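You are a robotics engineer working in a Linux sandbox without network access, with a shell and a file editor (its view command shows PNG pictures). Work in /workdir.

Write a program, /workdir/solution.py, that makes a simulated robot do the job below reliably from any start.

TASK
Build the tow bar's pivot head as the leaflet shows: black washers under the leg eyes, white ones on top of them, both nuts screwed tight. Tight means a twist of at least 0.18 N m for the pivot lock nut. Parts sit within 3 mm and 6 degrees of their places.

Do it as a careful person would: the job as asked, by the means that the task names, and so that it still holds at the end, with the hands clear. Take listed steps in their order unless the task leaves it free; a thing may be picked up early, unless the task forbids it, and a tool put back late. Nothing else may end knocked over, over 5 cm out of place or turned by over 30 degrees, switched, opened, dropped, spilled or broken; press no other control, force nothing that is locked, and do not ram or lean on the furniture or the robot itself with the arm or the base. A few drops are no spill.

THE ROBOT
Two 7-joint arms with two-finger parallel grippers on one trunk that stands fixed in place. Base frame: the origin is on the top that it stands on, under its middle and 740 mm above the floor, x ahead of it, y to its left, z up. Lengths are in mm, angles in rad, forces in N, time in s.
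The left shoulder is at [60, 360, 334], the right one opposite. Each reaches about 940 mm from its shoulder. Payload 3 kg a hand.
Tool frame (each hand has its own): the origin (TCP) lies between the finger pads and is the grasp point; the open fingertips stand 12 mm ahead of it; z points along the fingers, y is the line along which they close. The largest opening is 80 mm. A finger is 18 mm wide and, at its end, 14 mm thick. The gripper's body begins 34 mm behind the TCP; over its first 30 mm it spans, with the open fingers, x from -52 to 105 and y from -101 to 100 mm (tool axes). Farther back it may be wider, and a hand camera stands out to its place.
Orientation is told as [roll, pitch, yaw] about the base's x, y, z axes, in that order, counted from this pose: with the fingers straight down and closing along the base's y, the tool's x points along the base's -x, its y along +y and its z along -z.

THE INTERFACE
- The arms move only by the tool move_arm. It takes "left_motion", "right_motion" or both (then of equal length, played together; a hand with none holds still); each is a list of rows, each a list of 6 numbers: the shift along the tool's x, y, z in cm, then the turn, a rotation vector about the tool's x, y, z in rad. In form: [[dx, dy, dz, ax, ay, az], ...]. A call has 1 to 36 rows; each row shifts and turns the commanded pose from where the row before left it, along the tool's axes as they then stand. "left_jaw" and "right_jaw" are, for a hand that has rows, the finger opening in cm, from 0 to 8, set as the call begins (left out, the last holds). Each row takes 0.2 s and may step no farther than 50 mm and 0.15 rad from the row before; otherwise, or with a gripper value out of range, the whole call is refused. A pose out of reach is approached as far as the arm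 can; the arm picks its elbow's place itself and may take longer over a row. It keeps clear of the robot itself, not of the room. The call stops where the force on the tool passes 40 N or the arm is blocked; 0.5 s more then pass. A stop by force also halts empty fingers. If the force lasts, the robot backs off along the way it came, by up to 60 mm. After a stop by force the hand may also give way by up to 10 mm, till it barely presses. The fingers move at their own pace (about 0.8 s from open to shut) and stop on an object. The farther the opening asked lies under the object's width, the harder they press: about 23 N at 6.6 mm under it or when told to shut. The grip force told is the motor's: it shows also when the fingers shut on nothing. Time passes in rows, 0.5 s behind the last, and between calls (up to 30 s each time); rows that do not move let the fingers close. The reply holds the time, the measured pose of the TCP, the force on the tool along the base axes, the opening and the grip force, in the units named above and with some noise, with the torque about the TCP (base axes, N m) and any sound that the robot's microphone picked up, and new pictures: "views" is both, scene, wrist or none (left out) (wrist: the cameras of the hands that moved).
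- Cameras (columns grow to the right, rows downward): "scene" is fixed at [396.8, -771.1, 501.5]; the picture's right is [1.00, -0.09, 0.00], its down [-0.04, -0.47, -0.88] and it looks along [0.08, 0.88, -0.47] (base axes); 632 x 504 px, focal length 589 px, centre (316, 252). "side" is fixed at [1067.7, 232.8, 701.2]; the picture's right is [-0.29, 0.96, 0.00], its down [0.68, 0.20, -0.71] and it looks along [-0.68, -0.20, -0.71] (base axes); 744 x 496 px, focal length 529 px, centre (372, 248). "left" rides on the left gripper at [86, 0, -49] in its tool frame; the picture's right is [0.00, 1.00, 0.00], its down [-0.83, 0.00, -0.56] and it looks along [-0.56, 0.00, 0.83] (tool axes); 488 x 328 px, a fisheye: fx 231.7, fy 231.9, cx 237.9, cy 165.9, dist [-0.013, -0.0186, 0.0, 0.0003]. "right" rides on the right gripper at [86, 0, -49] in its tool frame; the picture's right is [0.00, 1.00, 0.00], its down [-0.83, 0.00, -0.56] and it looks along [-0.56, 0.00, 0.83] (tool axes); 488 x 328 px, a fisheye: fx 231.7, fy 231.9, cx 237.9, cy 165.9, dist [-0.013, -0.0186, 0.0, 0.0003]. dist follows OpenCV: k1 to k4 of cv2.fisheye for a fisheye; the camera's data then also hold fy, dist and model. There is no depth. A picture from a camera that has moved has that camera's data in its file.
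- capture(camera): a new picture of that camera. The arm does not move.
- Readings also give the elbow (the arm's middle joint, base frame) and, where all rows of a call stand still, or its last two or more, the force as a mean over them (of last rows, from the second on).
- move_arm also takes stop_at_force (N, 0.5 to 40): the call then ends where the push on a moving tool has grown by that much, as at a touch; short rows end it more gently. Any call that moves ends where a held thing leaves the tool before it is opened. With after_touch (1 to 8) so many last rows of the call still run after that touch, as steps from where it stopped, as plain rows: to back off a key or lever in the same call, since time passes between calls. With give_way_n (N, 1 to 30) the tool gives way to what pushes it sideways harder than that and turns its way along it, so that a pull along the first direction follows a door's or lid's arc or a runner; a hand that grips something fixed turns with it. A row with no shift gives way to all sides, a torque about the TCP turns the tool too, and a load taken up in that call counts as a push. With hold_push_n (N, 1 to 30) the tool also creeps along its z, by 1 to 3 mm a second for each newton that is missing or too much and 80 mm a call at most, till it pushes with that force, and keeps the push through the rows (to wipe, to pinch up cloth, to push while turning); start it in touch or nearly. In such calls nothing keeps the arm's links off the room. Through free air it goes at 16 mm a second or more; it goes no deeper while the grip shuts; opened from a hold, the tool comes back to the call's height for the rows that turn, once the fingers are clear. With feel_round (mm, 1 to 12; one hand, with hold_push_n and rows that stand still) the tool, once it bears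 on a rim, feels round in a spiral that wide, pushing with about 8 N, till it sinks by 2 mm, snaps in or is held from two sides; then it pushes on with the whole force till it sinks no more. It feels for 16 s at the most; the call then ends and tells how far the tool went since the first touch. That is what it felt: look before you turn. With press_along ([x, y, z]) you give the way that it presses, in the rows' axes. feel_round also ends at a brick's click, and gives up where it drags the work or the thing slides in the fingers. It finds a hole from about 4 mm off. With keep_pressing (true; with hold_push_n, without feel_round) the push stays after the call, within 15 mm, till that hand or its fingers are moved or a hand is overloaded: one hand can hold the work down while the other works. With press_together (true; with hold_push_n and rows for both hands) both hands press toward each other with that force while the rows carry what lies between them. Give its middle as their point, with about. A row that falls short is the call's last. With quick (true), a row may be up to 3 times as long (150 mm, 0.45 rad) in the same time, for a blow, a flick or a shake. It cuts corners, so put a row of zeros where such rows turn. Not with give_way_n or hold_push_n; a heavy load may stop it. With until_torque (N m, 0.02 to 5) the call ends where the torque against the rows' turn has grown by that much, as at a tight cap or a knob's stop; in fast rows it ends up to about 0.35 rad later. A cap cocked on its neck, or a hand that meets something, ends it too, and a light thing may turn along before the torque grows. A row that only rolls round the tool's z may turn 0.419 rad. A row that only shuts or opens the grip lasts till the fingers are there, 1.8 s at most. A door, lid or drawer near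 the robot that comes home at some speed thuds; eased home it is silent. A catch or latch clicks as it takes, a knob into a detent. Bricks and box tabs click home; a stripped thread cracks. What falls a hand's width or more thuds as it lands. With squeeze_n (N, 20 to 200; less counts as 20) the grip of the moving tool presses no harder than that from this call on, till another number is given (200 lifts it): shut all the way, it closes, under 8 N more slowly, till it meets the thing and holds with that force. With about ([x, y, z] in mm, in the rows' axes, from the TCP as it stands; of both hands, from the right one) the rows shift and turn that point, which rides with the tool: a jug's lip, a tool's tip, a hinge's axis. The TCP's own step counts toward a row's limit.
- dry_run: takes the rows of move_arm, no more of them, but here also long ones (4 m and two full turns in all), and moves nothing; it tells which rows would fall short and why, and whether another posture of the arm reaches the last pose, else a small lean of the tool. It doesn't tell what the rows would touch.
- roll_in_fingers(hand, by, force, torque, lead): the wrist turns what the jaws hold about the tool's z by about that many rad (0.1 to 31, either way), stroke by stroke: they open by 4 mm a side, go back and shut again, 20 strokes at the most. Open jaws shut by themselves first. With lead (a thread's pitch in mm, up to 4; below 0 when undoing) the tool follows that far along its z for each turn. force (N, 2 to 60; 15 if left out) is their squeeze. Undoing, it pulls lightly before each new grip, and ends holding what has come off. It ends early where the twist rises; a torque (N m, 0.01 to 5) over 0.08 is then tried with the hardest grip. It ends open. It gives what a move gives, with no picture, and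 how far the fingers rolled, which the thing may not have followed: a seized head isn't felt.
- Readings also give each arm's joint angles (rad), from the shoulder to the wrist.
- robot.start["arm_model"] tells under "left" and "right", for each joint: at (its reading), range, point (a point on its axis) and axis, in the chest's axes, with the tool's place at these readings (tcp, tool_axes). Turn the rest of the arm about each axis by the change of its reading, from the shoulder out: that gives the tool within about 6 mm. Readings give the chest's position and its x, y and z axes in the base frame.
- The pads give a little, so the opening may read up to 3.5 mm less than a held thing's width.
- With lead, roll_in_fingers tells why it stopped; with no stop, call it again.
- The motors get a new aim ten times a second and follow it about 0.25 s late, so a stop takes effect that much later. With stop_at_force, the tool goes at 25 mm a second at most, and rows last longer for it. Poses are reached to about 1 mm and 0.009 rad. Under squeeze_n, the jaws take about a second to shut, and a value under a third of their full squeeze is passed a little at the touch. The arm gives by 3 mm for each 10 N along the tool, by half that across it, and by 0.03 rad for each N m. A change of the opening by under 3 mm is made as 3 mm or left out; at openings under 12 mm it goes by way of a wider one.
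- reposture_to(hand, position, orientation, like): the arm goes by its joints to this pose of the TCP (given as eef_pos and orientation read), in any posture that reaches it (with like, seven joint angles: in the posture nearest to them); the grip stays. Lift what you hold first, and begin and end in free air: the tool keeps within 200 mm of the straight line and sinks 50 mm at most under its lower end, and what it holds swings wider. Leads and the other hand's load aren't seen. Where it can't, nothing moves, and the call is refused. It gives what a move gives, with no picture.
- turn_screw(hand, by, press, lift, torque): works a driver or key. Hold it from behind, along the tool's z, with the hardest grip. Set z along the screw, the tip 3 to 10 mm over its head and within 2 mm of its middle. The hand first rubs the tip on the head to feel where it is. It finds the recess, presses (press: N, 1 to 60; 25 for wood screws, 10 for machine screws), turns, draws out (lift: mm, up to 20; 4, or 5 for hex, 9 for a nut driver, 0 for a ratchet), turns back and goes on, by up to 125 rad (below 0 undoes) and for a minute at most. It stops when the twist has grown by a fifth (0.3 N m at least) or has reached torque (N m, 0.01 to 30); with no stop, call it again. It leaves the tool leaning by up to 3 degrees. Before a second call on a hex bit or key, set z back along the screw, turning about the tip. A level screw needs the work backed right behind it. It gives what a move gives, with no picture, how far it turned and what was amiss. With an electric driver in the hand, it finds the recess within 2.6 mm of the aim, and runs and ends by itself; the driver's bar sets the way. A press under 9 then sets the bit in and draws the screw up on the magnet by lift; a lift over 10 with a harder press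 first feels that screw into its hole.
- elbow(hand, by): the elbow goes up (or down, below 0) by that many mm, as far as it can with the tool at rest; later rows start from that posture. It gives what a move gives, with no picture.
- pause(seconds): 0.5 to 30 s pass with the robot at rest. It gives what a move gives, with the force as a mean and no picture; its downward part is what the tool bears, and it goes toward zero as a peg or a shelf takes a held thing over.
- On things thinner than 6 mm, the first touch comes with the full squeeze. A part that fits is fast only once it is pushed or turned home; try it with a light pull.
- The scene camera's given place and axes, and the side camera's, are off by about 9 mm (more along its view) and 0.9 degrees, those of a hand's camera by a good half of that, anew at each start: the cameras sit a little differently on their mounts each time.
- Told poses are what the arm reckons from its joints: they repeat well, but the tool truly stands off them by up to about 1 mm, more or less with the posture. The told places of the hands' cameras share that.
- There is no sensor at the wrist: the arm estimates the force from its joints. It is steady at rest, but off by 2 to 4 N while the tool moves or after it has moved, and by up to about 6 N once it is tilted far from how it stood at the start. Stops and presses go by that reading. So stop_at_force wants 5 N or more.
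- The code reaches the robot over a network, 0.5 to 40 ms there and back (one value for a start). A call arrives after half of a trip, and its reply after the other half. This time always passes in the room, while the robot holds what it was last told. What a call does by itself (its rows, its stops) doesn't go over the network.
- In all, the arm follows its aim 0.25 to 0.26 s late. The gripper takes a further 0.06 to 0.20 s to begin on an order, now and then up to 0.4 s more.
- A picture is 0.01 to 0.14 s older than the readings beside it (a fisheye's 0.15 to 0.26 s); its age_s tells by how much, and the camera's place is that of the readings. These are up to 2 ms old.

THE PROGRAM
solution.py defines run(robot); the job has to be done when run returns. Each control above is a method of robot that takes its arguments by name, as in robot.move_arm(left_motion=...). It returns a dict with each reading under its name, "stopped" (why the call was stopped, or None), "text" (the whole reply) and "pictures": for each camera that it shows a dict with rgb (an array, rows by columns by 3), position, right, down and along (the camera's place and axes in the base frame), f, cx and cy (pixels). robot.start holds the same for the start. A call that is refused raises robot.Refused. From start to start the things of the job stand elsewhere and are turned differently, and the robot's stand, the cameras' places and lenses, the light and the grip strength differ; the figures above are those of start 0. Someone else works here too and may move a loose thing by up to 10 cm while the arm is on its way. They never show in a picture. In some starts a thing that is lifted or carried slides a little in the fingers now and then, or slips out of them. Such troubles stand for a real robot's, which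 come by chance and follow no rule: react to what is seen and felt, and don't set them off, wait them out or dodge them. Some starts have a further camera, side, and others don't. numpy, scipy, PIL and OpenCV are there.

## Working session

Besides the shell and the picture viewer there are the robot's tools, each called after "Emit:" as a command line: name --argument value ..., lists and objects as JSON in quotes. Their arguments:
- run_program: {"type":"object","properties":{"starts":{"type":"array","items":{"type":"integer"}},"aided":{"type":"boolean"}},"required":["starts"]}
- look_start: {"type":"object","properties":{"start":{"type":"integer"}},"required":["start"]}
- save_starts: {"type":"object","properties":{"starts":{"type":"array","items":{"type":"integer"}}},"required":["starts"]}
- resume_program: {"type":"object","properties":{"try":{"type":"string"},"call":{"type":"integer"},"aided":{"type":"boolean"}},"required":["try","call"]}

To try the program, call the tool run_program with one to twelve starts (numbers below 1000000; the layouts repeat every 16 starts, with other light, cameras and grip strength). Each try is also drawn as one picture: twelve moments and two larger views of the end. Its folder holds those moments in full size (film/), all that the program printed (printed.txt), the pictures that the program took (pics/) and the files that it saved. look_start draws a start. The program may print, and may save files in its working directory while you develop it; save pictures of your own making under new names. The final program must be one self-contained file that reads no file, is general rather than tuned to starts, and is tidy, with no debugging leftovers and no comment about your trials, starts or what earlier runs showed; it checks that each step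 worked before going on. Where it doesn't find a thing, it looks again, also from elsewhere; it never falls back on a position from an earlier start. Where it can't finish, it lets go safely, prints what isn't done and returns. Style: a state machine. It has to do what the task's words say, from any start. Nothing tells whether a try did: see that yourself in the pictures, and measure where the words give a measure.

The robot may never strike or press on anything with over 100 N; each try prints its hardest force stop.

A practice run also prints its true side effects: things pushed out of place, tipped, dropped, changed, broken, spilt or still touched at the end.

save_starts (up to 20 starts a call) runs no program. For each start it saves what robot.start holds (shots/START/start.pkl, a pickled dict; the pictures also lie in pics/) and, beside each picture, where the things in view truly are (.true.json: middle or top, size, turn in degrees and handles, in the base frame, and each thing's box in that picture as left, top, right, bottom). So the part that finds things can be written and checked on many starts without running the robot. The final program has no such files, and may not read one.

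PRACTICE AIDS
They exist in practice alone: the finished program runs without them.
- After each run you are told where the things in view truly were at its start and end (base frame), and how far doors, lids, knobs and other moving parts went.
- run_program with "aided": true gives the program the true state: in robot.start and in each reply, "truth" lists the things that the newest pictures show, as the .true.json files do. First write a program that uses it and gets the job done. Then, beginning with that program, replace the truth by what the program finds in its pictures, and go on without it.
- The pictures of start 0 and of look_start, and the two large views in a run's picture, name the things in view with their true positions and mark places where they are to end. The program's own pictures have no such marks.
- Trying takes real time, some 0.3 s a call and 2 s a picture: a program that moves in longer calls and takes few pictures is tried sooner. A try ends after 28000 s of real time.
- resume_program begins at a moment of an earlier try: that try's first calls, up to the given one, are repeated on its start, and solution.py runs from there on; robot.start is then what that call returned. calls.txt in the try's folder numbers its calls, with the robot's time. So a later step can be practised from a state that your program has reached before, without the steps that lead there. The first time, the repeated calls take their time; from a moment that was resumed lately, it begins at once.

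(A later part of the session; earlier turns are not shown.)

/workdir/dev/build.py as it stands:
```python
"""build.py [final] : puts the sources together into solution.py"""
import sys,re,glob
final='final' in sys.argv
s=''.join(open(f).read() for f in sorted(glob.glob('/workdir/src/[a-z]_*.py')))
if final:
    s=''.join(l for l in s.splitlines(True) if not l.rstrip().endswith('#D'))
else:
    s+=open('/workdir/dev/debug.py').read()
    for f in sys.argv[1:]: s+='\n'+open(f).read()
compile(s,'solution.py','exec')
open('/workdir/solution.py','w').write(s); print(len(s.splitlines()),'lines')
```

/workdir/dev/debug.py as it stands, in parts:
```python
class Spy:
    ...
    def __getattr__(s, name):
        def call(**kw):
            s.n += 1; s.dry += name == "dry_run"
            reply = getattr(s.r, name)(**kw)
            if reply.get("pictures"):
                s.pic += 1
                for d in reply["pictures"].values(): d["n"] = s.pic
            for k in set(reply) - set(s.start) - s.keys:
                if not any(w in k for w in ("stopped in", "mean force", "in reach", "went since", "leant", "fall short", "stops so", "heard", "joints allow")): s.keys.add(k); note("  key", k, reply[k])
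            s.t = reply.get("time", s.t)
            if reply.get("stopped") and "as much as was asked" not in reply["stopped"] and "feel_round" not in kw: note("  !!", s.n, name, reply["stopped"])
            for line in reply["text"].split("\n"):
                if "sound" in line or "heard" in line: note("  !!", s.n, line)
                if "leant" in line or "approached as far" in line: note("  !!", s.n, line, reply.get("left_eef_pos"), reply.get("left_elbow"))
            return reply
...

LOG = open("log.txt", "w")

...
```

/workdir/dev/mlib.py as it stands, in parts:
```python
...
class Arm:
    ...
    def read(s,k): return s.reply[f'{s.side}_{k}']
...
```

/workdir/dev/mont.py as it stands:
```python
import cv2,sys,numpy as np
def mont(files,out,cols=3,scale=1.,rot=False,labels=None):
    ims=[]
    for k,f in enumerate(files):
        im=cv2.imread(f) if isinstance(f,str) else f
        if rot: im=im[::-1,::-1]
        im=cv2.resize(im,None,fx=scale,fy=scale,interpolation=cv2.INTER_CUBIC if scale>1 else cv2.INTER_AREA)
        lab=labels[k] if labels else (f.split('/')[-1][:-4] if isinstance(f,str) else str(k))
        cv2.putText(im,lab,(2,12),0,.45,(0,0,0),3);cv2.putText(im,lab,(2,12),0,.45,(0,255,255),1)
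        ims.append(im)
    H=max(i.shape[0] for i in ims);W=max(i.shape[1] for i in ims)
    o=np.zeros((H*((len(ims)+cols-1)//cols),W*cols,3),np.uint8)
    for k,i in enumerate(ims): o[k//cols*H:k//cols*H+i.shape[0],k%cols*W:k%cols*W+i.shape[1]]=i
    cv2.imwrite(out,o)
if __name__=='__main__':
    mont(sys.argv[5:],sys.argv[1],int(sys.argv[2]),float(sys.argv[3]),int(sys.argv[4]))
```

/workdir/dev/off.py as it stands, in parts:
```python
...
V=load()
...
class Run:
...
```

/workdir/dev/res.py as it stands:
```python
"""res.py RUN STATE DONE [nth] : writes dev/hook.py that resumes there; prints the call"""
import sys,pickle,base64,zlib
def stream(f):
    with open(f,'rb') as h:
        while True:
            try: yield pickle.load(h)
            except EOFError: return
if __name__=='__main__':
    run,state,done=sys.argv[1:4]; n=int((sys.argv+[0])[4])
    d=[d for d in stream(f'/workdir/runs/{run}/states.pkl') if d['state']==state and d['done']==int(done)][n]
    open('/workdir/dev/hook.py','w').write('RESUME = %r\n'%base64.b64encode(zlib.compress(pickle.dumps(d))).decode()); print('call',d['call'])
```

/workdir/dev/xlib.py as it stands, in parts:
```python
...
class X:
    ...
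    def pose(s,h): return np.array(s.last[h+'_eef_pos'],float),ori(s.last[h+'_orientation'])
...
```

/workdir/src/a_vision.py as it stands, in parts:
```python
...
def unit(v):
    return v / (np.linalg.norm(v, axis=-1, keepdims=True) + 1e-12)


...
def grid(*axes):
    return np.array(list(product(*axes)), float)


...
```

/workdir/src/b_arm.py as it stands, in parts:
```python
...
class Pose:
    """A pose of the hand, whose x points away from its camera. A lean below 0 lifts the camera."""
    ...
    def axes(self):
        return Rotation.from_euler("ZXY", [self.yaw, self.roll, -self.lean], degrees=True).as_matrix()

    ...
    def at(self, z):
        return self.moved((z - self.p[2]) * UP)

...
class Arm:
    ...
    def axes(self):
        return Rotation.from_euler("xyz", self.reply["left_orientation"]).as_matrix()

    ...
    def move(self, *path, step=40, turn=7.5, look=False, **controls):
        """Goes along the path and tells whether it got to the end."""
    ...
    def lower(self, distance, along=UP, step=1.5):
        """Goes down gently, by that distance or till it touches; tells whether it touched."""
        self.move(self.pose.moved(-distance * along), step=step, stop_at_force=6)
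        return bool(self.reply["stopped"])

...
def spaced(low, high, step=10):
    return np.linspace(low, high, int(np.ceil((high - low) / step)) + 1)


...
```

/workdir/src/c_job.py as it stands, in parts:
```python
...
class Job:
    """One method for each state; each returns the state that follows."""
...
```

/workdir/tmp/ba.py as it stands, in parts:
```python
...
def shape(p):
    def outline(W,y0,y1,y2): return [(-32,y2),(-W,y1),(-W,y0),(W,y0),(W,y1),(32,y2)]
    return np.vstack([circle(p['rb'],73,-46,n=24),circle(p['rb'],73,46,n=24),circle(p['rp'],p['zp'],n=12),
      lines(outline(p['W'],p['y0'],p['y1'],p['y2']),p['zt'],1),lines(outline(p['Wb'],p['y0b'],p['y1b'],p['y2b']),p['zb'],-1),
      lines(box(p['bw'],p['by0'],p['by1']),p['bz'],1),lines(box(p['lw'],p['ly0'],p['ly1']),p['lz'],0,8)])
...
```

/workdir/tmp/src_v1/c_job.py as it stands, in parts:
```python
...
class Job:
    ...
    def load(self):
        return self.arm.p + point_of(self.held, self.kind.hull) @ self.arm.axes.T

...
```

Emit:
resume_program --try "046_start100" --call 162

```text
start 100: the program ran to its end; ended at 424 s after 104 calls; force stops 0; side effects: none; picture: runs/048_start100/film.png
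truly, at the start (base frame, mm): tow bar yoke middle [406.0, 15.0, 37.0], turned 45.0 degrees; pivot bushing middle [137.0, -159.0, 20.0], turned 46.0 degrees; black thrust washer middle [295.0, -290.0, 15.0], turned 46.0 degrees; leg eye middle [614.0, 110.0, 16.0], turned 45.0 degrees; white thrust washer middle [241.0, -238.0, 15.0], turned 46.0 degrees; pivot bolt washer middle [587.0, -77.0, 2.0], turned -159.0 degrees; pivot bushing middle [220.0, -72.0, 20.0], turned 46.0 degrees; black thrust washer middle [357.0, -225.0, 15.0], turned 46.0 degrees; leg eye middle [668.0, 164.0, 16.0], turned 45.0 degrees; white thrust washer middle [303.0, -173.0, 15.0], turned 46.0 degrees; pivot bolt washer middle [360.0, -107.0, 2.0], turned 167.0 degrees; leg bumper middle [178.0, -116.0, 18.0], turned 46.0 degrees; yoke top plate middle [569.0, 251.0, 17.0], turned 45.0 degrees; pivot lock nut middle [749.0, 176.0, 12.0], turned 45.0 degrees; pivot lock nut middle [696.0, 229.0, 12.0], turned 45.0 degrees; pivot leg tray middle [629.0, 191.0, 7.0], turned 45.0 degrees
truly, at the end (base frame, mm): tow bar yoke middle [407.0, 15.0, 37.0], turned 45.0 degrees; pivot bushing middle [421.0, -65.0, 28.0], turned -122.0 degrees; black thrust washer middle [421.0, -65.0, 14.0], turned 65.0 degrees; leg eye middle [614.0, 110.0, 16.0], turned 45.0 degrees; white thrust washer middle [241.0, -238.0, 15.0], turned 46.0 degrees; pivot bolt washer middle [587.0, -77.0, 2.0], turned -159.0 degrees; pivot bushing middle [487.0, 0.0, 28.0], turned -89.0 degrees; black thrust washer middle [487.0, 1.0, 14.0], turned -28.0 degrees; leg eye middle [668.0, 164.0, 16.0], turned 45.0 degrees; white thrust washer middle [303.0, -173.0, 15.0], turned 46.0 degrees; pivot bolt washer middle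 [360.0, -107.0, 2.0], turned 167.0 degrees; leg bumper middle [454.0, -32.0, 26.0], turned 91.0 degrees; yoke top plate middle [569.0, 251.0, 17.0], turned 45.0 degrees; pivot lock nut middle [749.0, 176.0, 12.0], turned 45.0 degrees; pivot lock nut middle [696.0, 229.0, 12.0], turned 45.0 degrees; pivot washer tray middle [258.0, -192.0, 7.0], turned 46.0 degrees
GOT IT
```

```bash
cd /workdir && cut -c1-180 runs/048_start100/log.txt
```

```text
SURVEY 4 t=0 #0
CHOOSE 4 t=294 #20
black thrust washer [(0.58, 329, -285), (0.33, 328, -275), (0.31, 327, -283)]
INSPECT 4 t=294 #20
  st washer [328.4 -284.2 8.9 0.0] 1.26 leaning [328.7 -285.4 10.0 0.0 -11.1 11.2] 1.64 pic12
GRASP 4 t=301 #24
  above [332.9 -281.2 18.5] -135.35 0 moved [-0.2 0.1 0.0 0.0 0.0 0.0] 0.82 pic13
  down [-0.2 -0.6 6.4] True [-0.7 0.0 1.8]
CHOOSE 4 t=312 #31
black thrust washer [(1.0, 329, -285), (0.13, 421, -65), (0.12, 423, -64)]
INSPECT 4 t=312 #31
  st washer [330.6 -283.6 15.2 0.0] 1.34 leaning [328.8 -285.1 10.0 0.0 -9.1 12.0] 1.72 pic15
GRASP 4 t=315 #35
  above [333.6 -281.5 18.5] -142.81 0 moved [-0.2 -0.6 0.0 0.0 0.0 0.0] 0.62 pic16
  down [-0.1 -0.4 6.3] True [-0.2 0.5 1.4]
CHOOSE 4 t=323 #41
black thrust washer [(1.0, 329, -285), (0.13, 421, -65), (0.12, 423, -64)]
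INSPECT 4 t=323 #41
  st washer [330.7 -284.0 14.9 0.0] 1.35 leaning [328.4 -285.3 9.5 0.0 -13.5 9.8] 1.69 pic18
GRASP 4 t=327 #45
  above [331.9 -280.4 18.0] -126.05 0 moved [0.3 -0.2 0.0 0.0 0.0 0.0] 0.79 pic19
  down [-0.1 0.2 6.7] True [-1.0 -0.4 1.9]
CHOOSE 4 t=335 #51
black thrust washer [(1.0, 328, -285), (0.13, 421, -65), (0.12, 423, -64)]
INSPECT 4 t=335 #51
  st washer [330.4 -283.5 15.4 0.0] 1.33 leaning [328.6 -285.3 10.0 0.0 -9.1 15.1] 1.76 pic21
GRASP 4 t=338 #55
HOOK 4 t=338 #55
  touch [309.4 -274.5 18.5] 60.00 -35 30.30 [0.7 -0.2 9.0] [0.2 0.1 2.5]
  shut [0.4 -0.1 9.4] [-0.3 -0.5 2.1] 8.80
SET_DOWN 4 t=357 #62
  bare? [256.0 24.5 0.0] 0.00 pic22
  spot [256.0 24.5 0.0] 0 0
  !! 67 move_arm stopped in row 4 (left hand): the arm was blocked; the commanded pose is now the measured one
  !! 67 the left forearm leant on something, up to 12 N [243.2 10.9 79.6] [97.0 207.2 619.9]
  !! 69 move_arm stopped in row 4 (left hand): the arm was blocked (forearm on something outside); the commanded pose is now the measured one
  !! 69 the left forearm leant on something, up to 12 N [247.3 8.1 70.5] [74.0 190.9 613.0]
  !! 71 move_arm stopped in row 6 (left hand): the arm was blocked (forearm on something outside); the commanded pose is now the measured one
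  !! 71 the left forearm leant on something, up to 14 N [251.2 7.3 58.6] [52.2 174.9 603.0]
  key hardest press of base, trunk or arm so far 44 N
  !! 74 move_arm stopped in row 13 (left hand): the arm was blocked (forearm on something outside); the commanded pose is now the measured one
  !! 74 the left forearm leant on something, up to 45 N [257.7 2.9 31.2] [43.9 146.1 580.2]
  set down [256.0 24.5 0.0] [257.7 2.9 31.2] -195.00 -19.40 True
  !! 75 the left forearm leant on something, up to 10 N [257.6 2.7 31.7] [44.1 146.0 580.9]
CHOOSE 4 t=381 #76
black thrust washer [(1.1, 257, 21), (0.13, 421, -65), (0.12, 423, -64)]
INSPECT 4 t=381 #76
  st washer [258.4 22.4 -1.3 0.0] 1.83 leaning [258.3 22.5 -1.4 0.0 0.2 0.9] 1.80 pic24
GRASP 4 t=385 #80
  above [259.1 22.2 9.0] 30.00 0 moved [-1.3 -0.3 0.0 0.0 0.0 0.0] 0.73 pic25
  down [-0.2 -0.3 3.4] True [-0.1 0.7 1.9]
  gripped 45.10 18.10 [0.7 0.4 -12.8 -30.0 0.3 -0.2]
CARRY 4 t=406 #91
  in hand [0.8 0.3 -12.8 0.0 0.0 -0.6] moved [0.0 0.3 0.0 0.0 0.0 -0.4] 0.55
  yoke [-0.6 -0.1 0.0] 0.73 pic26
INSERT 4 t=409 #93
  lowered 28.33 False [-0.9 0.5 0.5] [-0.1 0.2]
RELEASE 4 t=417 #98
VERIFY 4 t=419 #99
  yoke [0.2 0.1 0.1] 0.75 pic28
  seated [-0.1 0.2 0.4 0.0 1.7 -1.6] 0.94 True
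CHOOSE 5 t=424 #104
```

```bash
cd /workdir && ls runs/048_start100/film; grep -c "leant" runs/0[34]*/log.txt | grep -v ":0"; grep -h "leant" runs/0[34]*/log.txt | cut -c1-150 | head -40
```

```text
00_0s.png
01_24s.png
02_44s.png
03_69s.png
04_92s.png
05_123s.png
06_151s.png
07_197s.png
08_245s.png
09_305s.png
10_361s.png
11_424s.png
runs/032_start40/log.txt:2
runs/039_start40/log.txt:1
runs/046_start102/log.txt:1
runs/046_start104/log.txt:2
runs/048_start100/log.txt:5
  !! 964 the left forearm leant on something, up to 7 N [236.3 86.4 19.1] [212.0 260.1 605.2]
  !! 1090 the left upper arm leant on something, up to 5 N [213.5 -109.6 112.7] [89.7 207.0 620.9]
  !! 819 the left forearm leant on something, up to 5 N [235.8 86.5 12.7] [259.0 303.0 586.9]
  !! 760 the left upper arm leant on something, up to 35 N [122.1 -237.4 40.3] [370.0 263.0 295.8]
  !! 317 the left forearm leant on something, up to 6 N [235.2 84.4 37.5] [173.2 258.1 622.9]
  !! 319 the left forearm leant on something, up to 7 N [235.0 85.0 18.1] [187.0 236.0 608.0]
  !! 67 the left forearm leant on something, up to 12 N [243.2 10.9 79.6] [97.0 207.2 619.9]
  !! 69 the left forearm leant on something, up to 12 N [247.3 8.1 70.5] [74.0 190.9 613.0]
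  !! 71 the left forearm leant on something, up to 14 N [251.2 7.3 58.6] [52.2 174.9 603.0]
  !! 74 the left forearm leant on something, up to 45 N [257.7 2.9 31.2] [43.9 146.1 580.2]
  !! 75 the left forearm leant on something, up to 10 N [257.6 2.7 31.7] [44.1 146.0 580.9]
```

View /workdir/runs/048_start100/film.png

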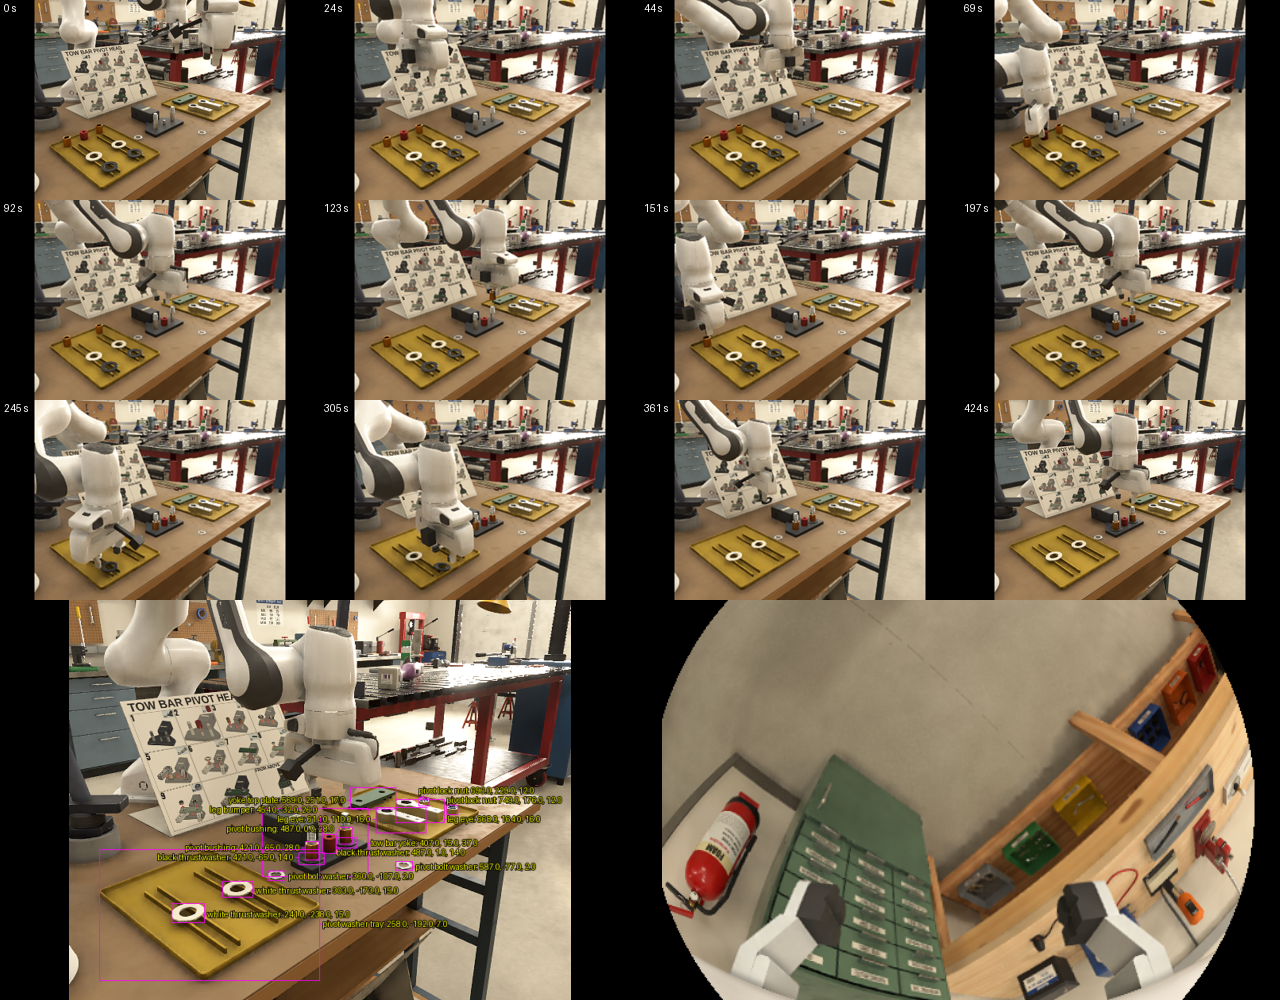

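```bash
cd /workdir && grep -n -B14 -A8 "leant" runs/046_start102/log.txt | cut -c1-190; grep -n -B5 -A3 "leant" runs/046_start104/log.txt | cut -c1-190; grep -h "^leaflet" runs/046_start{100,102,104}/log.txt; python3 - <<'EOF'
import pickle,glob,numpy as np
f=sorted(glob.glob('/workdir/shots/*/start.pkl'))[0]
s=pickle.load(open(f,'rb'))
m=s['arm_model']['left']
np.set_printoptions(precision=3,suppress=True)
for k,v in m.items(): print(k,np.array(v))
print(s['left_eef_pos'],s['left_elbow'])
EOF
```

```text
209-GRASP 11 t=559 #367
210-HOOK 11 t=559 #394
211-NUDGE 11 t=574 #623
212-  nudged [189.5 -280.8 21.6] -280.00 -38 [-22.4 38.8 0.0] [-22.5 38.3 -2.9] [-1.9 -0.5 2.2]
213-SEARCH 11 t=611 #645
214-  looked about pic86
215-CHOOSE 11 t=623 #654
216-bolt washer [(0.74, 120, -239), (0.6, 120, -239), (0.35, 759, 171)]
217-INSPECT 11 t=623 #654
218-  lt washer [121.1 -239.6 -0.7 0.0] 1.86 leaning [121.1 -239.6 -0.7 0.0 -0.3 -0.7] 1.86 pic88
219-GRASP 11 t=644 #669
220-  above [122.1 -237.3 12.2] -300.00 -45 moved [-0.0 0.0 0.0 0.0 0.0 0.0] 0.90 pic89
221-  key hardest press of base, trunk or arm so far 32 N
222-  !! 760 move_arm stopped in row 1 (left hand): the arm was blocked (upper arm on something outside); the commanded pose is now the measured one
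223:  !! 760 the left upper arm leant on something, up to 35 N [122.1 -237.4 40.3] [370.0 263.0 295.8]
224-  down [0.0 -0.2 28.1] True [-1.7 1.0 2.1]
225-CHOOSE 11 t=666 #761
226-bolt washer [(1.0, 121, -239), (0.35, 759, 171), (0.27, 703, 226)]
227-INSPECT 11 t=666 #761
228-  lt washer [120.7 -239.6 -0.5 0.0] 1.84 leaning [120.5 -239.8 -0.8 0.0 -0.8 -0.1] 1.85 pic91
229-GRASP 11 t=679 #779
230-  above [122.1 -237.1 12.2] -300.00 -45 moved [-0.2 -0.2 0.0 0.0 0.0 0.0] 0.88 pic92
231-  down [0.2 0.1 2.4] False [-1.8 0.7 8.4]
188-bolt washer [(0.77, 235, 85), (0.69, 47, -158), (0.67, 236, 85)]
189-INSPECT 10 t=496 #309
190-  lt washer [235.4 84.8 -0.2 0.0] 1.82 leaning [235.4 84.7 -0.2 0.0 0.0 -0.8] 1.85 pic78
191-GRASP 10 t=509 #314
192-  above [235.5 84.6 9.5] -225.00 0 moved [0.0 0.2 0.0 0.0 0.0 0.0] 0.95 pic79
193:  !! 317 the left forearm leant on something, up to 6 N [235.2 84.4 37.5] [173.2 258.1 622.9]
194:  !! 319 the left forearm leant on something, up to 7 N [235.0 85.0 18.1] [187.0 236.0 608.0]
195-  down [-0.1 -0.1 3.0] True [3.0 0.6 1.4]
196-  gripped 29.00 20.20 [-0.0 0.1 -12.5 -134.8 -0.1 -0.3]
197-CARRY 10 t=523 #323
leaflet [285.1 208.4 0.0] [-0.7 0.7 0.0] 210.00
leaflet [258.8 176.9 0.0] [-0.7 0.7 0.0] 216.00
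leaflet [284.5 193.6 0.0] [-0.7 0.7 0.0] 211.20
at [ 0.066 -0.061  0.049  2.108  0.003  1.094  0.114]
range [[-2.862  2.862]
 [-1.728  1.728]
 [-2.862  2.862]
 [ 0.105  3.037]
 [-2.862  2.862]
 [-0.576  3.124]
 [-3.648  2.077]]
point [[ 60.  360.    0. ]
 [ 60.  360.    0. ]
 [ 40.9 361.3 315.5]
 [122.7 351.8 320.5]
 [499.3 308.4 217.7]
 [499.3 308.4 217.7]
 [586.7 298.4 110.7]]
axis [[ 0.     0.    -1.   ]
 [ 0.066  0.998  0.   ]
 [ 0.061 -0.004 -0.998]
 [ 0.115  0.993  0.003]
 [-0.883  0.101  0.459]
 [ 0.114  0.994 -0.   ]
 [-0.     0.     1.   ]]
slides [False False False False False False False]
tcp [586.8 298.4  10.7]
tool_axes [[-1.  0. -0.]
 [ 0.  1. -0.]
 [ 0. -0. -1.]]
[586.9, 298.3, 344.7] [123.1, 351.9, 653.8]
```

View /workdir/runs/048_start100/film/10_361s.png

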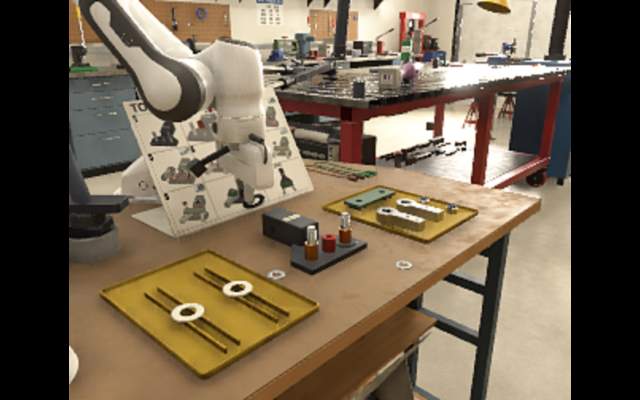

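```bash
cd /workdir/dev && cat > e21.py <<'EOF'
from off import *
np.set_printoptions(precision=0,suppress=True)
S=np.array([60,360,334.])
def leaf(foot,back,half):
    across, up = np.cross(back, V.UP), 0.45 * back + 0.89 * V.UP
    return foot + V.grid(V.spaced(-half, half, 4), V.spaced(0, 320, 4)) @ [across, up]
def seg(a,b,P):
    L=np.linspace(a,b,60); d=np.linalg.norm(L[:,None]-P,axis=-1); i,j=np.unravel_index(d.argmin(),d.shape); return round(d.min()),round(i/59,2),P[j]
def guess(pose):
    up=pose.axes[:,2]; top=pose.p+207*up
    E=S+[0,0,330]
    for _ in range(3):
        W=top+88*V.unit((E-top)-up*((E-top)@up))
        d=np.linalg.norm(W-S); u=(W-S)/d; a=(326.6**2-392.8**2+d*d)/(2*d); h=np.sqrt(max(326.6**2-a*a,0))
        E=S+a*u+h*V.unit(V.UP-u*u[2])
    return W,E
ev=[('048_start100','046_start100',(243.2,10.9,79.6),-195,-19.4,(97,207.2,619.9)),
('','046_start100',(247.3,8.1,70.5),-195,-19.4,(74,190.9,613)),
('','046_start100',(251.2,7.3,58.6),-195,-19.4,(52.2,174.9,603)),
('','046_start100',(257.7,2.9,31.2),-195,-19.4,(43.9,146.1,580.2)),
('','046_start104',(235.2,84.4,37.5),-225,0,(173.2,258.1,622.9)),
('','046_start104',(235.0,85,18.1),-225,0,(187,236,608)),
('','039_start40',(235.8,86.5,12.7),-225,0,(259,303,586.9)),
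('','032_start40',(236.3,86.4,19.1),-225,0,(212,260.1,605.2)),
('','032_start40',(213.5,-109.6,112.7),-225,0,(89.7,207,620.9)),
('','046_start102',(122.1,-237.4,40.3),-300,-45,(370,263,295.8))]
if __name__=='__main__':
  for _,run,p,yaw,lean,E in ev:
    lf=Run(run).first['leaflet']; P=leaf(*lf); pose=V.Pose(np.array(p),yaw,lean); E=np.array(E)
    up=pose.axes[:,2]; top=pose.p+207*up; W=top+88*V.unit((E-top)-up*((E-top)@up))
    W2,E2=guess(pose)
    print(run,'W',W,'|WE|',round(np.linalg.norm(W-E)),'fore',seg(W,E,P),'upper',seg(S,E,P),'| guess',W2,E2,seg(W2,E2,P))
EOF
python3 e21.py; grep -n -B6 "leant" ../runs/032_start40/log.txt | cut -c1-160
```

```text
046_start100 W [199. 114. 275.] |WE| 372 fore (127, np.float64(0.0), array([119., 194., 217.])) upper (132, np.float64(0.02), array([147., 273., 285.])) | guess [206. 112. 277.] [124. 251. 635.] (135, np.float64(0.0), array([119., 194., 217.]))
046_start100 W [190. 113. 261.] |WE| 379 fore (116, np.float64(0.0), array([116., 186., 210.])) upper (132, np.float64(0.02), array([147., 273., 285.])) | guess [213. 108. 269.] [132. 241. 630.] (138, np.float64(0.0), array([125., 194., 206.]))
046_start100 W [178. 112. 244.] |WE| 386 fore (101, np.float64(0.0), array([114., 177., 199.])) upper (132, np.float64(0.02), array([147., 273., 285.])) | guess [221. 105. 259.] [142. 231. 623.] (140, np.float64(0.0), array([132., 193., 196.]))
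046_start100 W [171. 105. 212.] |WE| 392 fore (87, np.float64(0.0), array([115., 159., 174.])) upper (132, np.float64(0.07), array([141., 267., 285.])) | guess [237.  96. 235.] [162. 207. 604.] (145, np.float64(0.0), array([144., 187., 171.]))
046_start104 W [206. 167. 244.] |WE| 390 fore (77, np.float64(0.0), array([156., 215., 210.])) upper (140, np.float64(0.05), array([154., 267., 285.])) | guess [188. 159. 244.] [138. 237. 626.] (71, np.float64(0.0), array([143., 205., 214.]))
046_start104 W [208. 169. 225.] |WE| 389 fore (69, np.float64(0.0), array([165., 212., 192.])) upper (138, np.float64(0.1), array([154., 267., 285.])) | guess [188. 159. 225.] [152. 216. 612.] (62, np.float64(0.0), array([150., 199., 196.]))
039_start40 W [245. 174. 220.] |WE| 389 fore (88, np.float64(0.0), array([189., 229., 182.])) upper (135, np.float64(0.12), array([160., 274., 285.])) | guess [188. 161. 220.] [156. 210. 608.] (60, np.float64(0.0), array([151., 199., 192.]))
032_start40 W [224. 174. 226.] |WE| 389 fore (78, np.float64(0.0), array([175., 223., 192.])) upper (137, np.float64(0.1), array([156., 270., 285.])) | guess [189. 160. 226.] [152. 217. 613.] (63, np.float64(0.0), array([148., 199., 196.]))
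032_start40 W [181. -28. 320.] |WE| 393 fore (202, np.float64(0.29), array([ 40., 154., 285.])) upper (140, np.float64(0.03), array([150., 265., 285.])) | guess [186. -26. 320.] [108. 213. 622.] (206, np.float64(0.29), array([ 46., 160., 285.]))
046_start102 W [213. -50. 125.] |WE| 389 fore (149, np.float64(1.0), array([276., 357., 228.])) upper (32, np.float64(0.46), array([197., 318., 285.])) | guess [ 116. -108.  224.] [ 89. 114. 547.] (187, np.float64(0.49), array([  4., 126., 285.]))
575-CHOOSE 10 t=1365 #953
576-bolt washer [(0.79, 235, 87), (0.77, 235, 86), (0.75, 235, 86)]
577-INSPECT 10 t=1365 #953
578-  lt washer [235.5 86.4 -0.1 0.0] 1.89 leaning [235.5 86.3 -0.1 0.0 -0.6 0.0] 1.89 pic267
579-GRASP 10 t=1371 #957
580-  above [235.6 86.4 9.5] -225.00 0 moved [-0.2 -0.1 0.0 0.0 0.0 0.0] 0.83 pic268
581:  !! 964 the left forearm leant on something, up to 7 N [236.3 86.4 19.1] [212.0 260.1 605.2]
--
672-  gripped 28.50 18.90 [-5.7 -0.3 -9.2 -47.0 0.1 24.9]
673-SET_DOWN 10 t=1611 #1081
674-  set down [192.0 -105.4 0.0] [194.5 -105.6 18.8] -13.11 20.32 True
675-CHOOSE 10 t=1623 #1088
676-bolt washer [(1.1, 192, -105), (0.36, 760, 168), (0.3, 767, 188)]
677-INSPECT 10 t=1623 #1088
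678:  !! 1090 the left upper arm leant on something, up to 5 N [213.5 -109.6 112.7] [89.7 207.0 620.9]
```

```bash
cd /workdir && ls shots | head -30; ls shots/4/pics shots/8/pics; python3 - <<'EOF'
import cv2,glob,numpy as np
fs=[f for f in sorted(glob.glob('/workdir/shots/*/pics/000_side.png'))][:1]+['/workdir/shots/4/pics/000_scene.png']
print(fs)
ims=[cv2.resize(cv2.imread(f),None,fx=1.3,fy=1.3) for f in fs]
h=max(i.shape[0] for i in ims)
cv2.imwrite('/workdir/tmp/v.png',np.hstack([np.pad(i,((0,h-i.shape[0]),(0,0),(0,0))) for i in ims]))
EOF
```

```text
0
1
10
11
12
13
14
15
2
3
4
5
6
7
8
9
shots/4/pics:
000_left.json
000_left.png
000_left.true.json
000_right.json
000_right.png
000_right.true.json
000_scene.json
000_scene.png
000_scene.true.json
000_side.json
000_side.png
000_side.true.json

shots/8/pics:
000_left.json
000_left.png
000_left.true.json
000_right.json
000_right.png
000_right.true.json
000_scene.json
000_scene.png
000_scene.true.json
000_side.json
000_side.png
000_side.true.json
['/workdir/shots/0/pics/000_side.png', '/workdir/shots/4/pics/000_scene.png']
```

View /workdir/tmp/v.png

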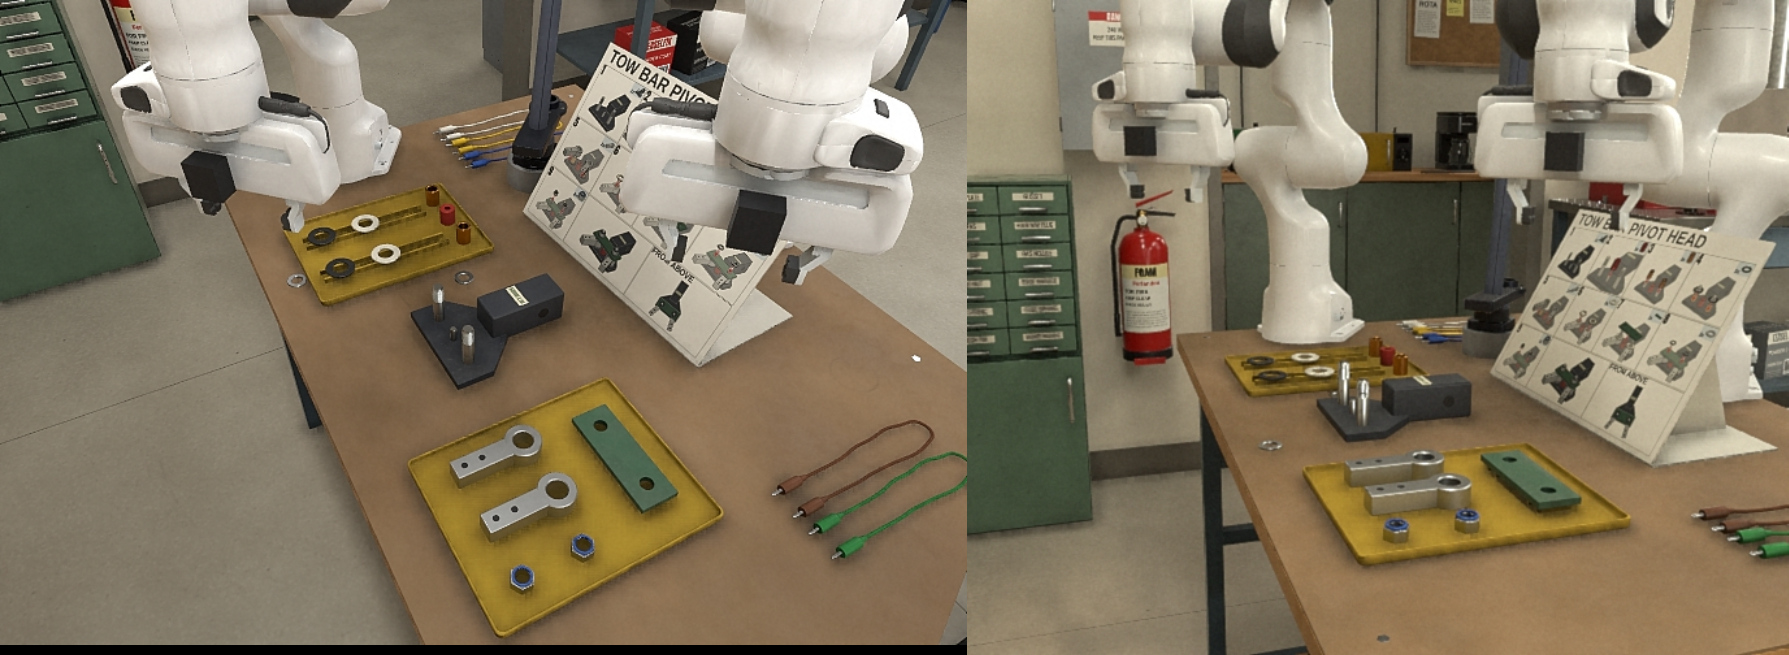

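```bash
cd /workdir && python3 - <<'EOF'
import json,numpy as np
np.set_printoptions(precision=0,suppress=True)
for cam,pts in (('4/pics/000_scene',[(1492-967,375),(1651-967,463),(1578-967,207),(1766-967,240)]),('0/pics/000_side',[(524,211),(695,362),(614,43),None])):
    d=json.load(open(f'shots/{cam}.json')); P=np.array(d['position'])
    def ray(u,v): return np.array(d['along'])+np.array(d['right'])*(u/1.3-d['cx'])/d['f']+np.array(d['down'])*(v/1.3-d['cy'])/d['f']
    F=[P-ray(*p)*P[2]/ray(*p)[2] for p in pts[:2]]; side=(F[1]-F[0])/np.linalg.norm(F[1]-F[0]); print(F,np.linalg.norm(F[1]-F[0]))
    for f,p in zip(F,pts[2:]):
        if p: r=ray(*p); T=P+r*((f-P)@side)/(r@side); print('top',T,'back',np.linalg.norm((T-f)[:2]))
EOF
grep -h "^leaflet" runs/04[26]*/log.txt
```

```text
[array([195.,  90.,   0.]), array([457., 380.,  -0.])] 390.254580924654
top [ 89. 186. 257.] back 142.44306248614976
top [353. 474. 256.] back 140.37418061310052
[array([112.,  18.,   0.]), array([383., 328.,   0.])] 412.0614838172163
top [ -5. 121. 256.] back 155.94892154692997
leaflet [247.8 160.5 0.0] [-0.7 0.7 0.0] 211.20
leaflet [240.8 146.4 0.0] [-0.7 0.7 0.0] 211.20
leaflet [256.6 164.5 0.0] [-0.8 0.7 0.0] 222.00
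leaflet [287.9 205.4 0.0] [-0.7 0.7 0.0] 210.00
leaflet [182.9 78.9 0.0] [-0.8 0.7 0.0] 326.60
leaflet [254.8 174.3 0.0] [-0.7 0.7 0.0] 211.20
leaflet [247.1 169.9 0.0] [-0.7 0.7 0.0] 211.20
leaflet [251.2 177.3 0.0] [-0.8 0.7 0.0] 211.20
leaflet [272.5 192.1 0.0] [-0.7 0.7 0.0] 210.00
leaflet [273.5 194.6 0.0] [-0.7 0.7 0.0] 210.00
leaflet [285.1 208.4 0.0] [-0.7 0.7 0.0] 210.00
leaflet [253.2 152.3 0.0] [-0.8 0.7 0.0] 226.50
leaflet [258.8 176.9 0.0] [-0.7 0.7 0.0] 216.00
leaflet [284.5 193.6 0.0] [-0.7 0.7 0.0] 211.20
leaflet [248.9 173.8 0.0] [-0.8 0.7 0.0] 210.00
leaflet [245.2 161.5 0.0] [-0.6 0.8 0.0] 220.80
leaflet [256.4 178.1 0.0] [-0.7 0.7 0.0] 211.20
leaflet [262.0 180.6 0.0] [-0.7 0.7 0.0] 211.20
leaflet [281.4 207.3 0.0] [-0.8 0.7 0.0] 211.20
leaflet [255.4 174.1 0.0] [-0.7 0.7 0.0] 211.20
leaflet [236.8 155.3 0.0] [-0.8 0.6 0.0] 220.80
leaflet [262.7 174.0 0.0] [-0.8 0.7 0.0] 211.20
```

```bash
cd /workdir && python3 - <<'EOF'
s=open('dev/debug.py').read()
s=s.replace('''            s.t = reply.get("time", s.t)
''','''            s.t = reply.get("time", s.t)
            if "left_joint angles" in reply:
                TRACE.write(" ".join(map(str, [s.n, int("leant" in reply["text"]), *reply["left_eef_pos"], *reply["left_orientation"], *reply["left_elbow"], *reply["left_joint angles"]])) + "\\n"); TRACE.flush()
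''')
s=s.replace('LOG = open("log.txt", "w")','LOG = open("log.txt", "w"); TRACE = open("trace.txt", "w")')
open('dev/debug.py','w').write(s)
EOF
grep -n "" runs/048_start100/calls.txt | sed -n '220,240p' | cut -c1-60; ls runs/048_start100; python3 dev/res.py 048_start100 SET_DOWN 4
```

```text
220:220 347.1 s move_arm
221:221 348.2 s move_arm
222:222 352.2 s move_arm
223:223 354.7 s move_arm
224:224 356.9 s move_arm
225:225 357.1 s dry_run
226:226 361.1 s move_arm
227:227 361.1 s dry_run
228:228 368.9 s move_arm
229:229 370.1 s move_arm
230:230 370.1 s dry_run
231:231 371.4 s move_arm
232:232 371.4 s dry_run
233:233 373.0 s move_arm
234:234 373.1 s dry_run
235:235 374.8 s move_arm
236:236 377.8 s move_arm
237:237 379.5 s move_arm
238:238 381.3 s move_arm
239:239 381.3 s dry_run
240:240 383.2 s move_arm
calls.txt
film
film.png
fits.pkl
log.txt
pics
printed.txt
solution.py
states.pkl
call 62
```

```bash
cd /workdir && cat > dev/t3.py <<'EOF'

def prepare(self):
    arm = self.arm
    def tell(w): print(w, arm.p, arm.reply["left_elbow"], arm.reply["left_joint angles"], [l for l in arm.reply["text"].split("\n") if "leant" in l])
    tell("start")
    goal = Pose(np.array([257.7, 2.9, 65]), -195, -19.4)
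    for k in range(3):
        arm.move(goal, step=25); tell("go")
        if not arm.reply["stopped"]: break
    for k in range(4):
        arm.lower(8); tell("low")
    arm.move(arm.pose.at(150)); tell("up")
    return None
Job.prepare = prepare
EOF
python3 dev/build.py dev/t3.py
```

```text
1902 lines
```

Emit:
resume_program --try "048_start100" --call 228

```text
start 100: the program ran to its end; ended at 380 s after 6 calls; force stops 0; side effects: pv low0 is still touched; picture: runs/049_start100/film.png
truly, at the start (base frame, mm): tow bar yoke middle [406.0, 15.0, 37.0], turned 45.0 degrees; pivot bushing middle [137.0, -159.0, 20.0], turned 46.0 degrees; black thrust washer middle [295.0, -290.0, 15.0], turned 46.0 degrees; leg eye middle [614.0, 110.0, 16.0], turned 45.0 degrees; white thrust washer middle [241.0, -238.0, 15.0], turned 46.0 degrees; pivot bolt washer middle [587.0, -77.0, 2.0], turned -159.0 degrees; pivot bushing middle [220.0, -72.0, 20.0], turned 46.0 degrees; black thrust washer middle [357.0, -225.0, 15.0], turned 46.0 degrees; leg eye middle [668.0, 164.0, 16.0], turned 45.0 degrees; white thrust washer middle [303.0, -173.0, 15.0], turned 46.0 degrees; pivot bolt washer middle [360.0, -107.0, 2.0], turned 167.0 degrees; leg bumper middle [178.0, -116.0, 18.0], turned 46.0 degrees; yoke top plate middle [569.0, 251.0, 17.0], turned 45.0 degrees; pivot lock nut middle [749.0, 176.0, 12.0], turned 45.0 degrees; pivot lock nut middle [696.0, 229.0, 12.0], turned 45.0 degrees; pivot leg tray middle [629.0, 191.0, 7.0], turned 45.0 degrees
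truly, at the end (base frame, mm): tow bar yoke middle [407.0, 15.0, 37.0], turned 45.0 degrees; pivot bushing middle [421.0, -65.0, 28.0], turned -122.0 degrees; black thrust washer middle [260.0, 20.0, 135.0], turned 59.0 degrees; leg eye middle [614.0, 110.0, 16.0], turned 45.0 degrees; white thrust washer middle [241.0, -238.0, 15.0], turned 46.0 degrees; pivot bolt washer middle [587.0, -77.0, 2.0], turned -159.0 degrees; pivot bushing middle [487.0, 0.0, 28.0], turned -89.0 degrees; black thrust washer middle [487.0, 1.0, 14.0], turned -28.0 degrees; leg eye middle [668.0, 164.0, 16.0], turned 45.0 degrees; white thrust washer middle [303.0, -173.0, 15.0], turned 46.0 degrees; pivot bolt washer middle [360.0, -107.0, 2.0], turned 167.0 degrees; leg bumper middle [454.0, -32.0, 26.0], turned 91.0 degrees; yoke top plate middle [569.0, 251.0, 17.0], turned 45.0 degrees; pivot lock nut middle [749.0, 176.0, 12.0], turned 45.0 degrees; pivot lock nut middle [696.0, 229.0, 12.0], turned 45.0 degrees; pivot washer tray middle [258.0, -192.0, 7.0], turned 46.0 degrees
start [244.7  12.2 100.2] [86.0, 238.0, 636.0] [-1.215, -0.185, 2.196, 2.883, -0.572, -0.225, -2.464] []
go [257.9   2.6  64.9] [39.0, 182.1, 607.0] [-1.089, -0.387, 2.262, 2.787, -0.206, -0.098, -1.963] []
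low [257.8   2.3  56.7] [40.1, 173.1, 601.1] [-1.133, -0.414, 2.307, 2.779, -0.206, -0.115, -1.948] []
low [258.5   2.5  48.9] [42.1, 164.8, 594.8] [-1.175, -0.44, 2.349, 2.768, -0.211, -0.138, -1.936] []
low [258.5   2.7  40.6] [43.9, 155.9, 588.9] [-1.21, -0.469, 2.384, 2.759, -0.215, -0.161, -1.923] ['the left forearm leant on something, up to 6 N']
low [259.1   3.   32.4] [44.9, 148.0, 581.8] [-1.241, -0.499, 2.417, 2.751, -0.22, -0.185, -1.911] ['the left forearm leant on something, up to 6 N']
up [259.4   2.4 149.6] [8.0, 272.9, 644.1] [-0.126, -0.267, 1.307, 2.831, -0.079, 0.182, -2.133] []
```

```bash
cd /workdir/dev && cat > e22.py <<'EOF'
from off import *
from scipy.spatial.transform import Rotation
np.set_printoptions(precision=0,suppress=True)
M=pickle.load(open('/workdir/shots/0/start.pkl','rb'))['arm_model']['left']
def fk(q):
    pts=np.array(M['point'],float); ax=np.array(M['axis'],float); tcp=np.array(M['tcp'],float)
    for j in reversed(range(7)):
        R=Rotation.from_rotvec(ax[j]/np.linalg.norm(ax[j])*(q[j]-M['at'][j])).as_matrix()
        o=pts[j].copy(); pts[j+1:]=o+(pts[j+1:]-o)@R.T; ax[j+1:]=ax[j+1:]@R.T; tcp=o+R@(tcp-o)
    return pts+[0,0,334],ax,tcp+[0,0,334]
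def leaf(foot,back,half=210):
    across, up = np.cross(back, V.UP), 0.5 * back + 0.866 * V.UP
    return foot + V.grid(V.spaced(-half, half, 4), V.spaced(0, 297, 4)) @ [across, up]
def seg(a,b,P):
    L=np.linspace(a,b,30); d=np.linalg.norm(L[:,None]-P,axis=-1); i,j=np.unravel_index(d.argmin(),d.shape); return int(d.min()),round(float(i/29),2),P[j]
if __name__=='__main__':
  lf=Run('046_start100').first['leaflet']; P=leaf(*lf[:2]); mast=np.array([(0,0,z) for z in range(0,900,5)])
  for q in ([-1.215, -0.185, 2.196, 2.883, -0.572, -0.225, -2.464],[-1.089, -0.387, 2.262, 2.787, -0.206, -0.098, -1.963],[-1.175, -0.44, 2.349, 2.768, -0.211, -0.138, -1.936],[-1.21, -0.469, 2.384, 2.759, -0.215, -0.161, -1.923],[-1.241, -0.499, 2.417, 2.751, -0.22, -0.185, -1.911]):
    p,a,t=fk(q); W=p[5]
    print(t,'E',p[3],'W',W,'a6',a[5]*100,'+',seg(W,W+129*a[5],P),'-',seg(W,W-129*a[5],P),'fore',seg(W,p[3],P),'mast',seg(W-129*a[5],W+129*a[5],mast))
EOF
python3 e22.py
```

```text
[244.  12. 100.] E [ 86. 238. 636.] W [208. 152. 272.] a6 [98.  0. 21.] + (122, 0.0, array([132., 226., 213.])) - (30, 1.0, array([ 63., 170., 230.])) fore (122, 0.0, array([132., 226., 213.])) mast (172, 0.0, array([  0,   0, 245]))
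[257.   2.  65.] E [ 38. 182. 607.] W [183. 107. 249.] a6 [94. 14. 30.] + (121, 0.0, array([105., 179., 189.])) - (48, 1.0, array([ 59., 135., 192.])) fore (121, 0.0, array([105., 179., 189.])) mast (108, 0.0, array([  0,   0, 210]))
[259.   2.  49.] E [ 42. 165. 595.] W [185. 107. 234.] a6 [94. 12. 31.] + (116, 0.0, array([114., 177., 175.])) - (41, 1.0, array([ 65., 129., 178.])) fore (116, 0.0, array([114., 177., 175.])) mast (111, 0.0, array([  0,   0, 195]))
[259.   3.  41.] E [ 44. 156. 589.] W [187. 107. 226.] a6 [94. 11. 31.] + (112, 0.0, array([115., 175., 171.])) - (36, 1.0, array([ 66., 128., 175.])) fore (112, 0.0, array([115., 175., 171.])) mast (113, 0.0, array([  0,   0, 185]))
[259.   4.  32.] E [ 45. 148. 582.] W [187. 108. 218.] a6 [95.  9. 31.] + (108, 0.0, array([121., 175., 165.])) - (30, 0.97, array([ 69., 125., 168.])) fore (108, 0.0, array([121., 175., 165.])) mast (116, 0.0, array([  0,   0, 180]))
```

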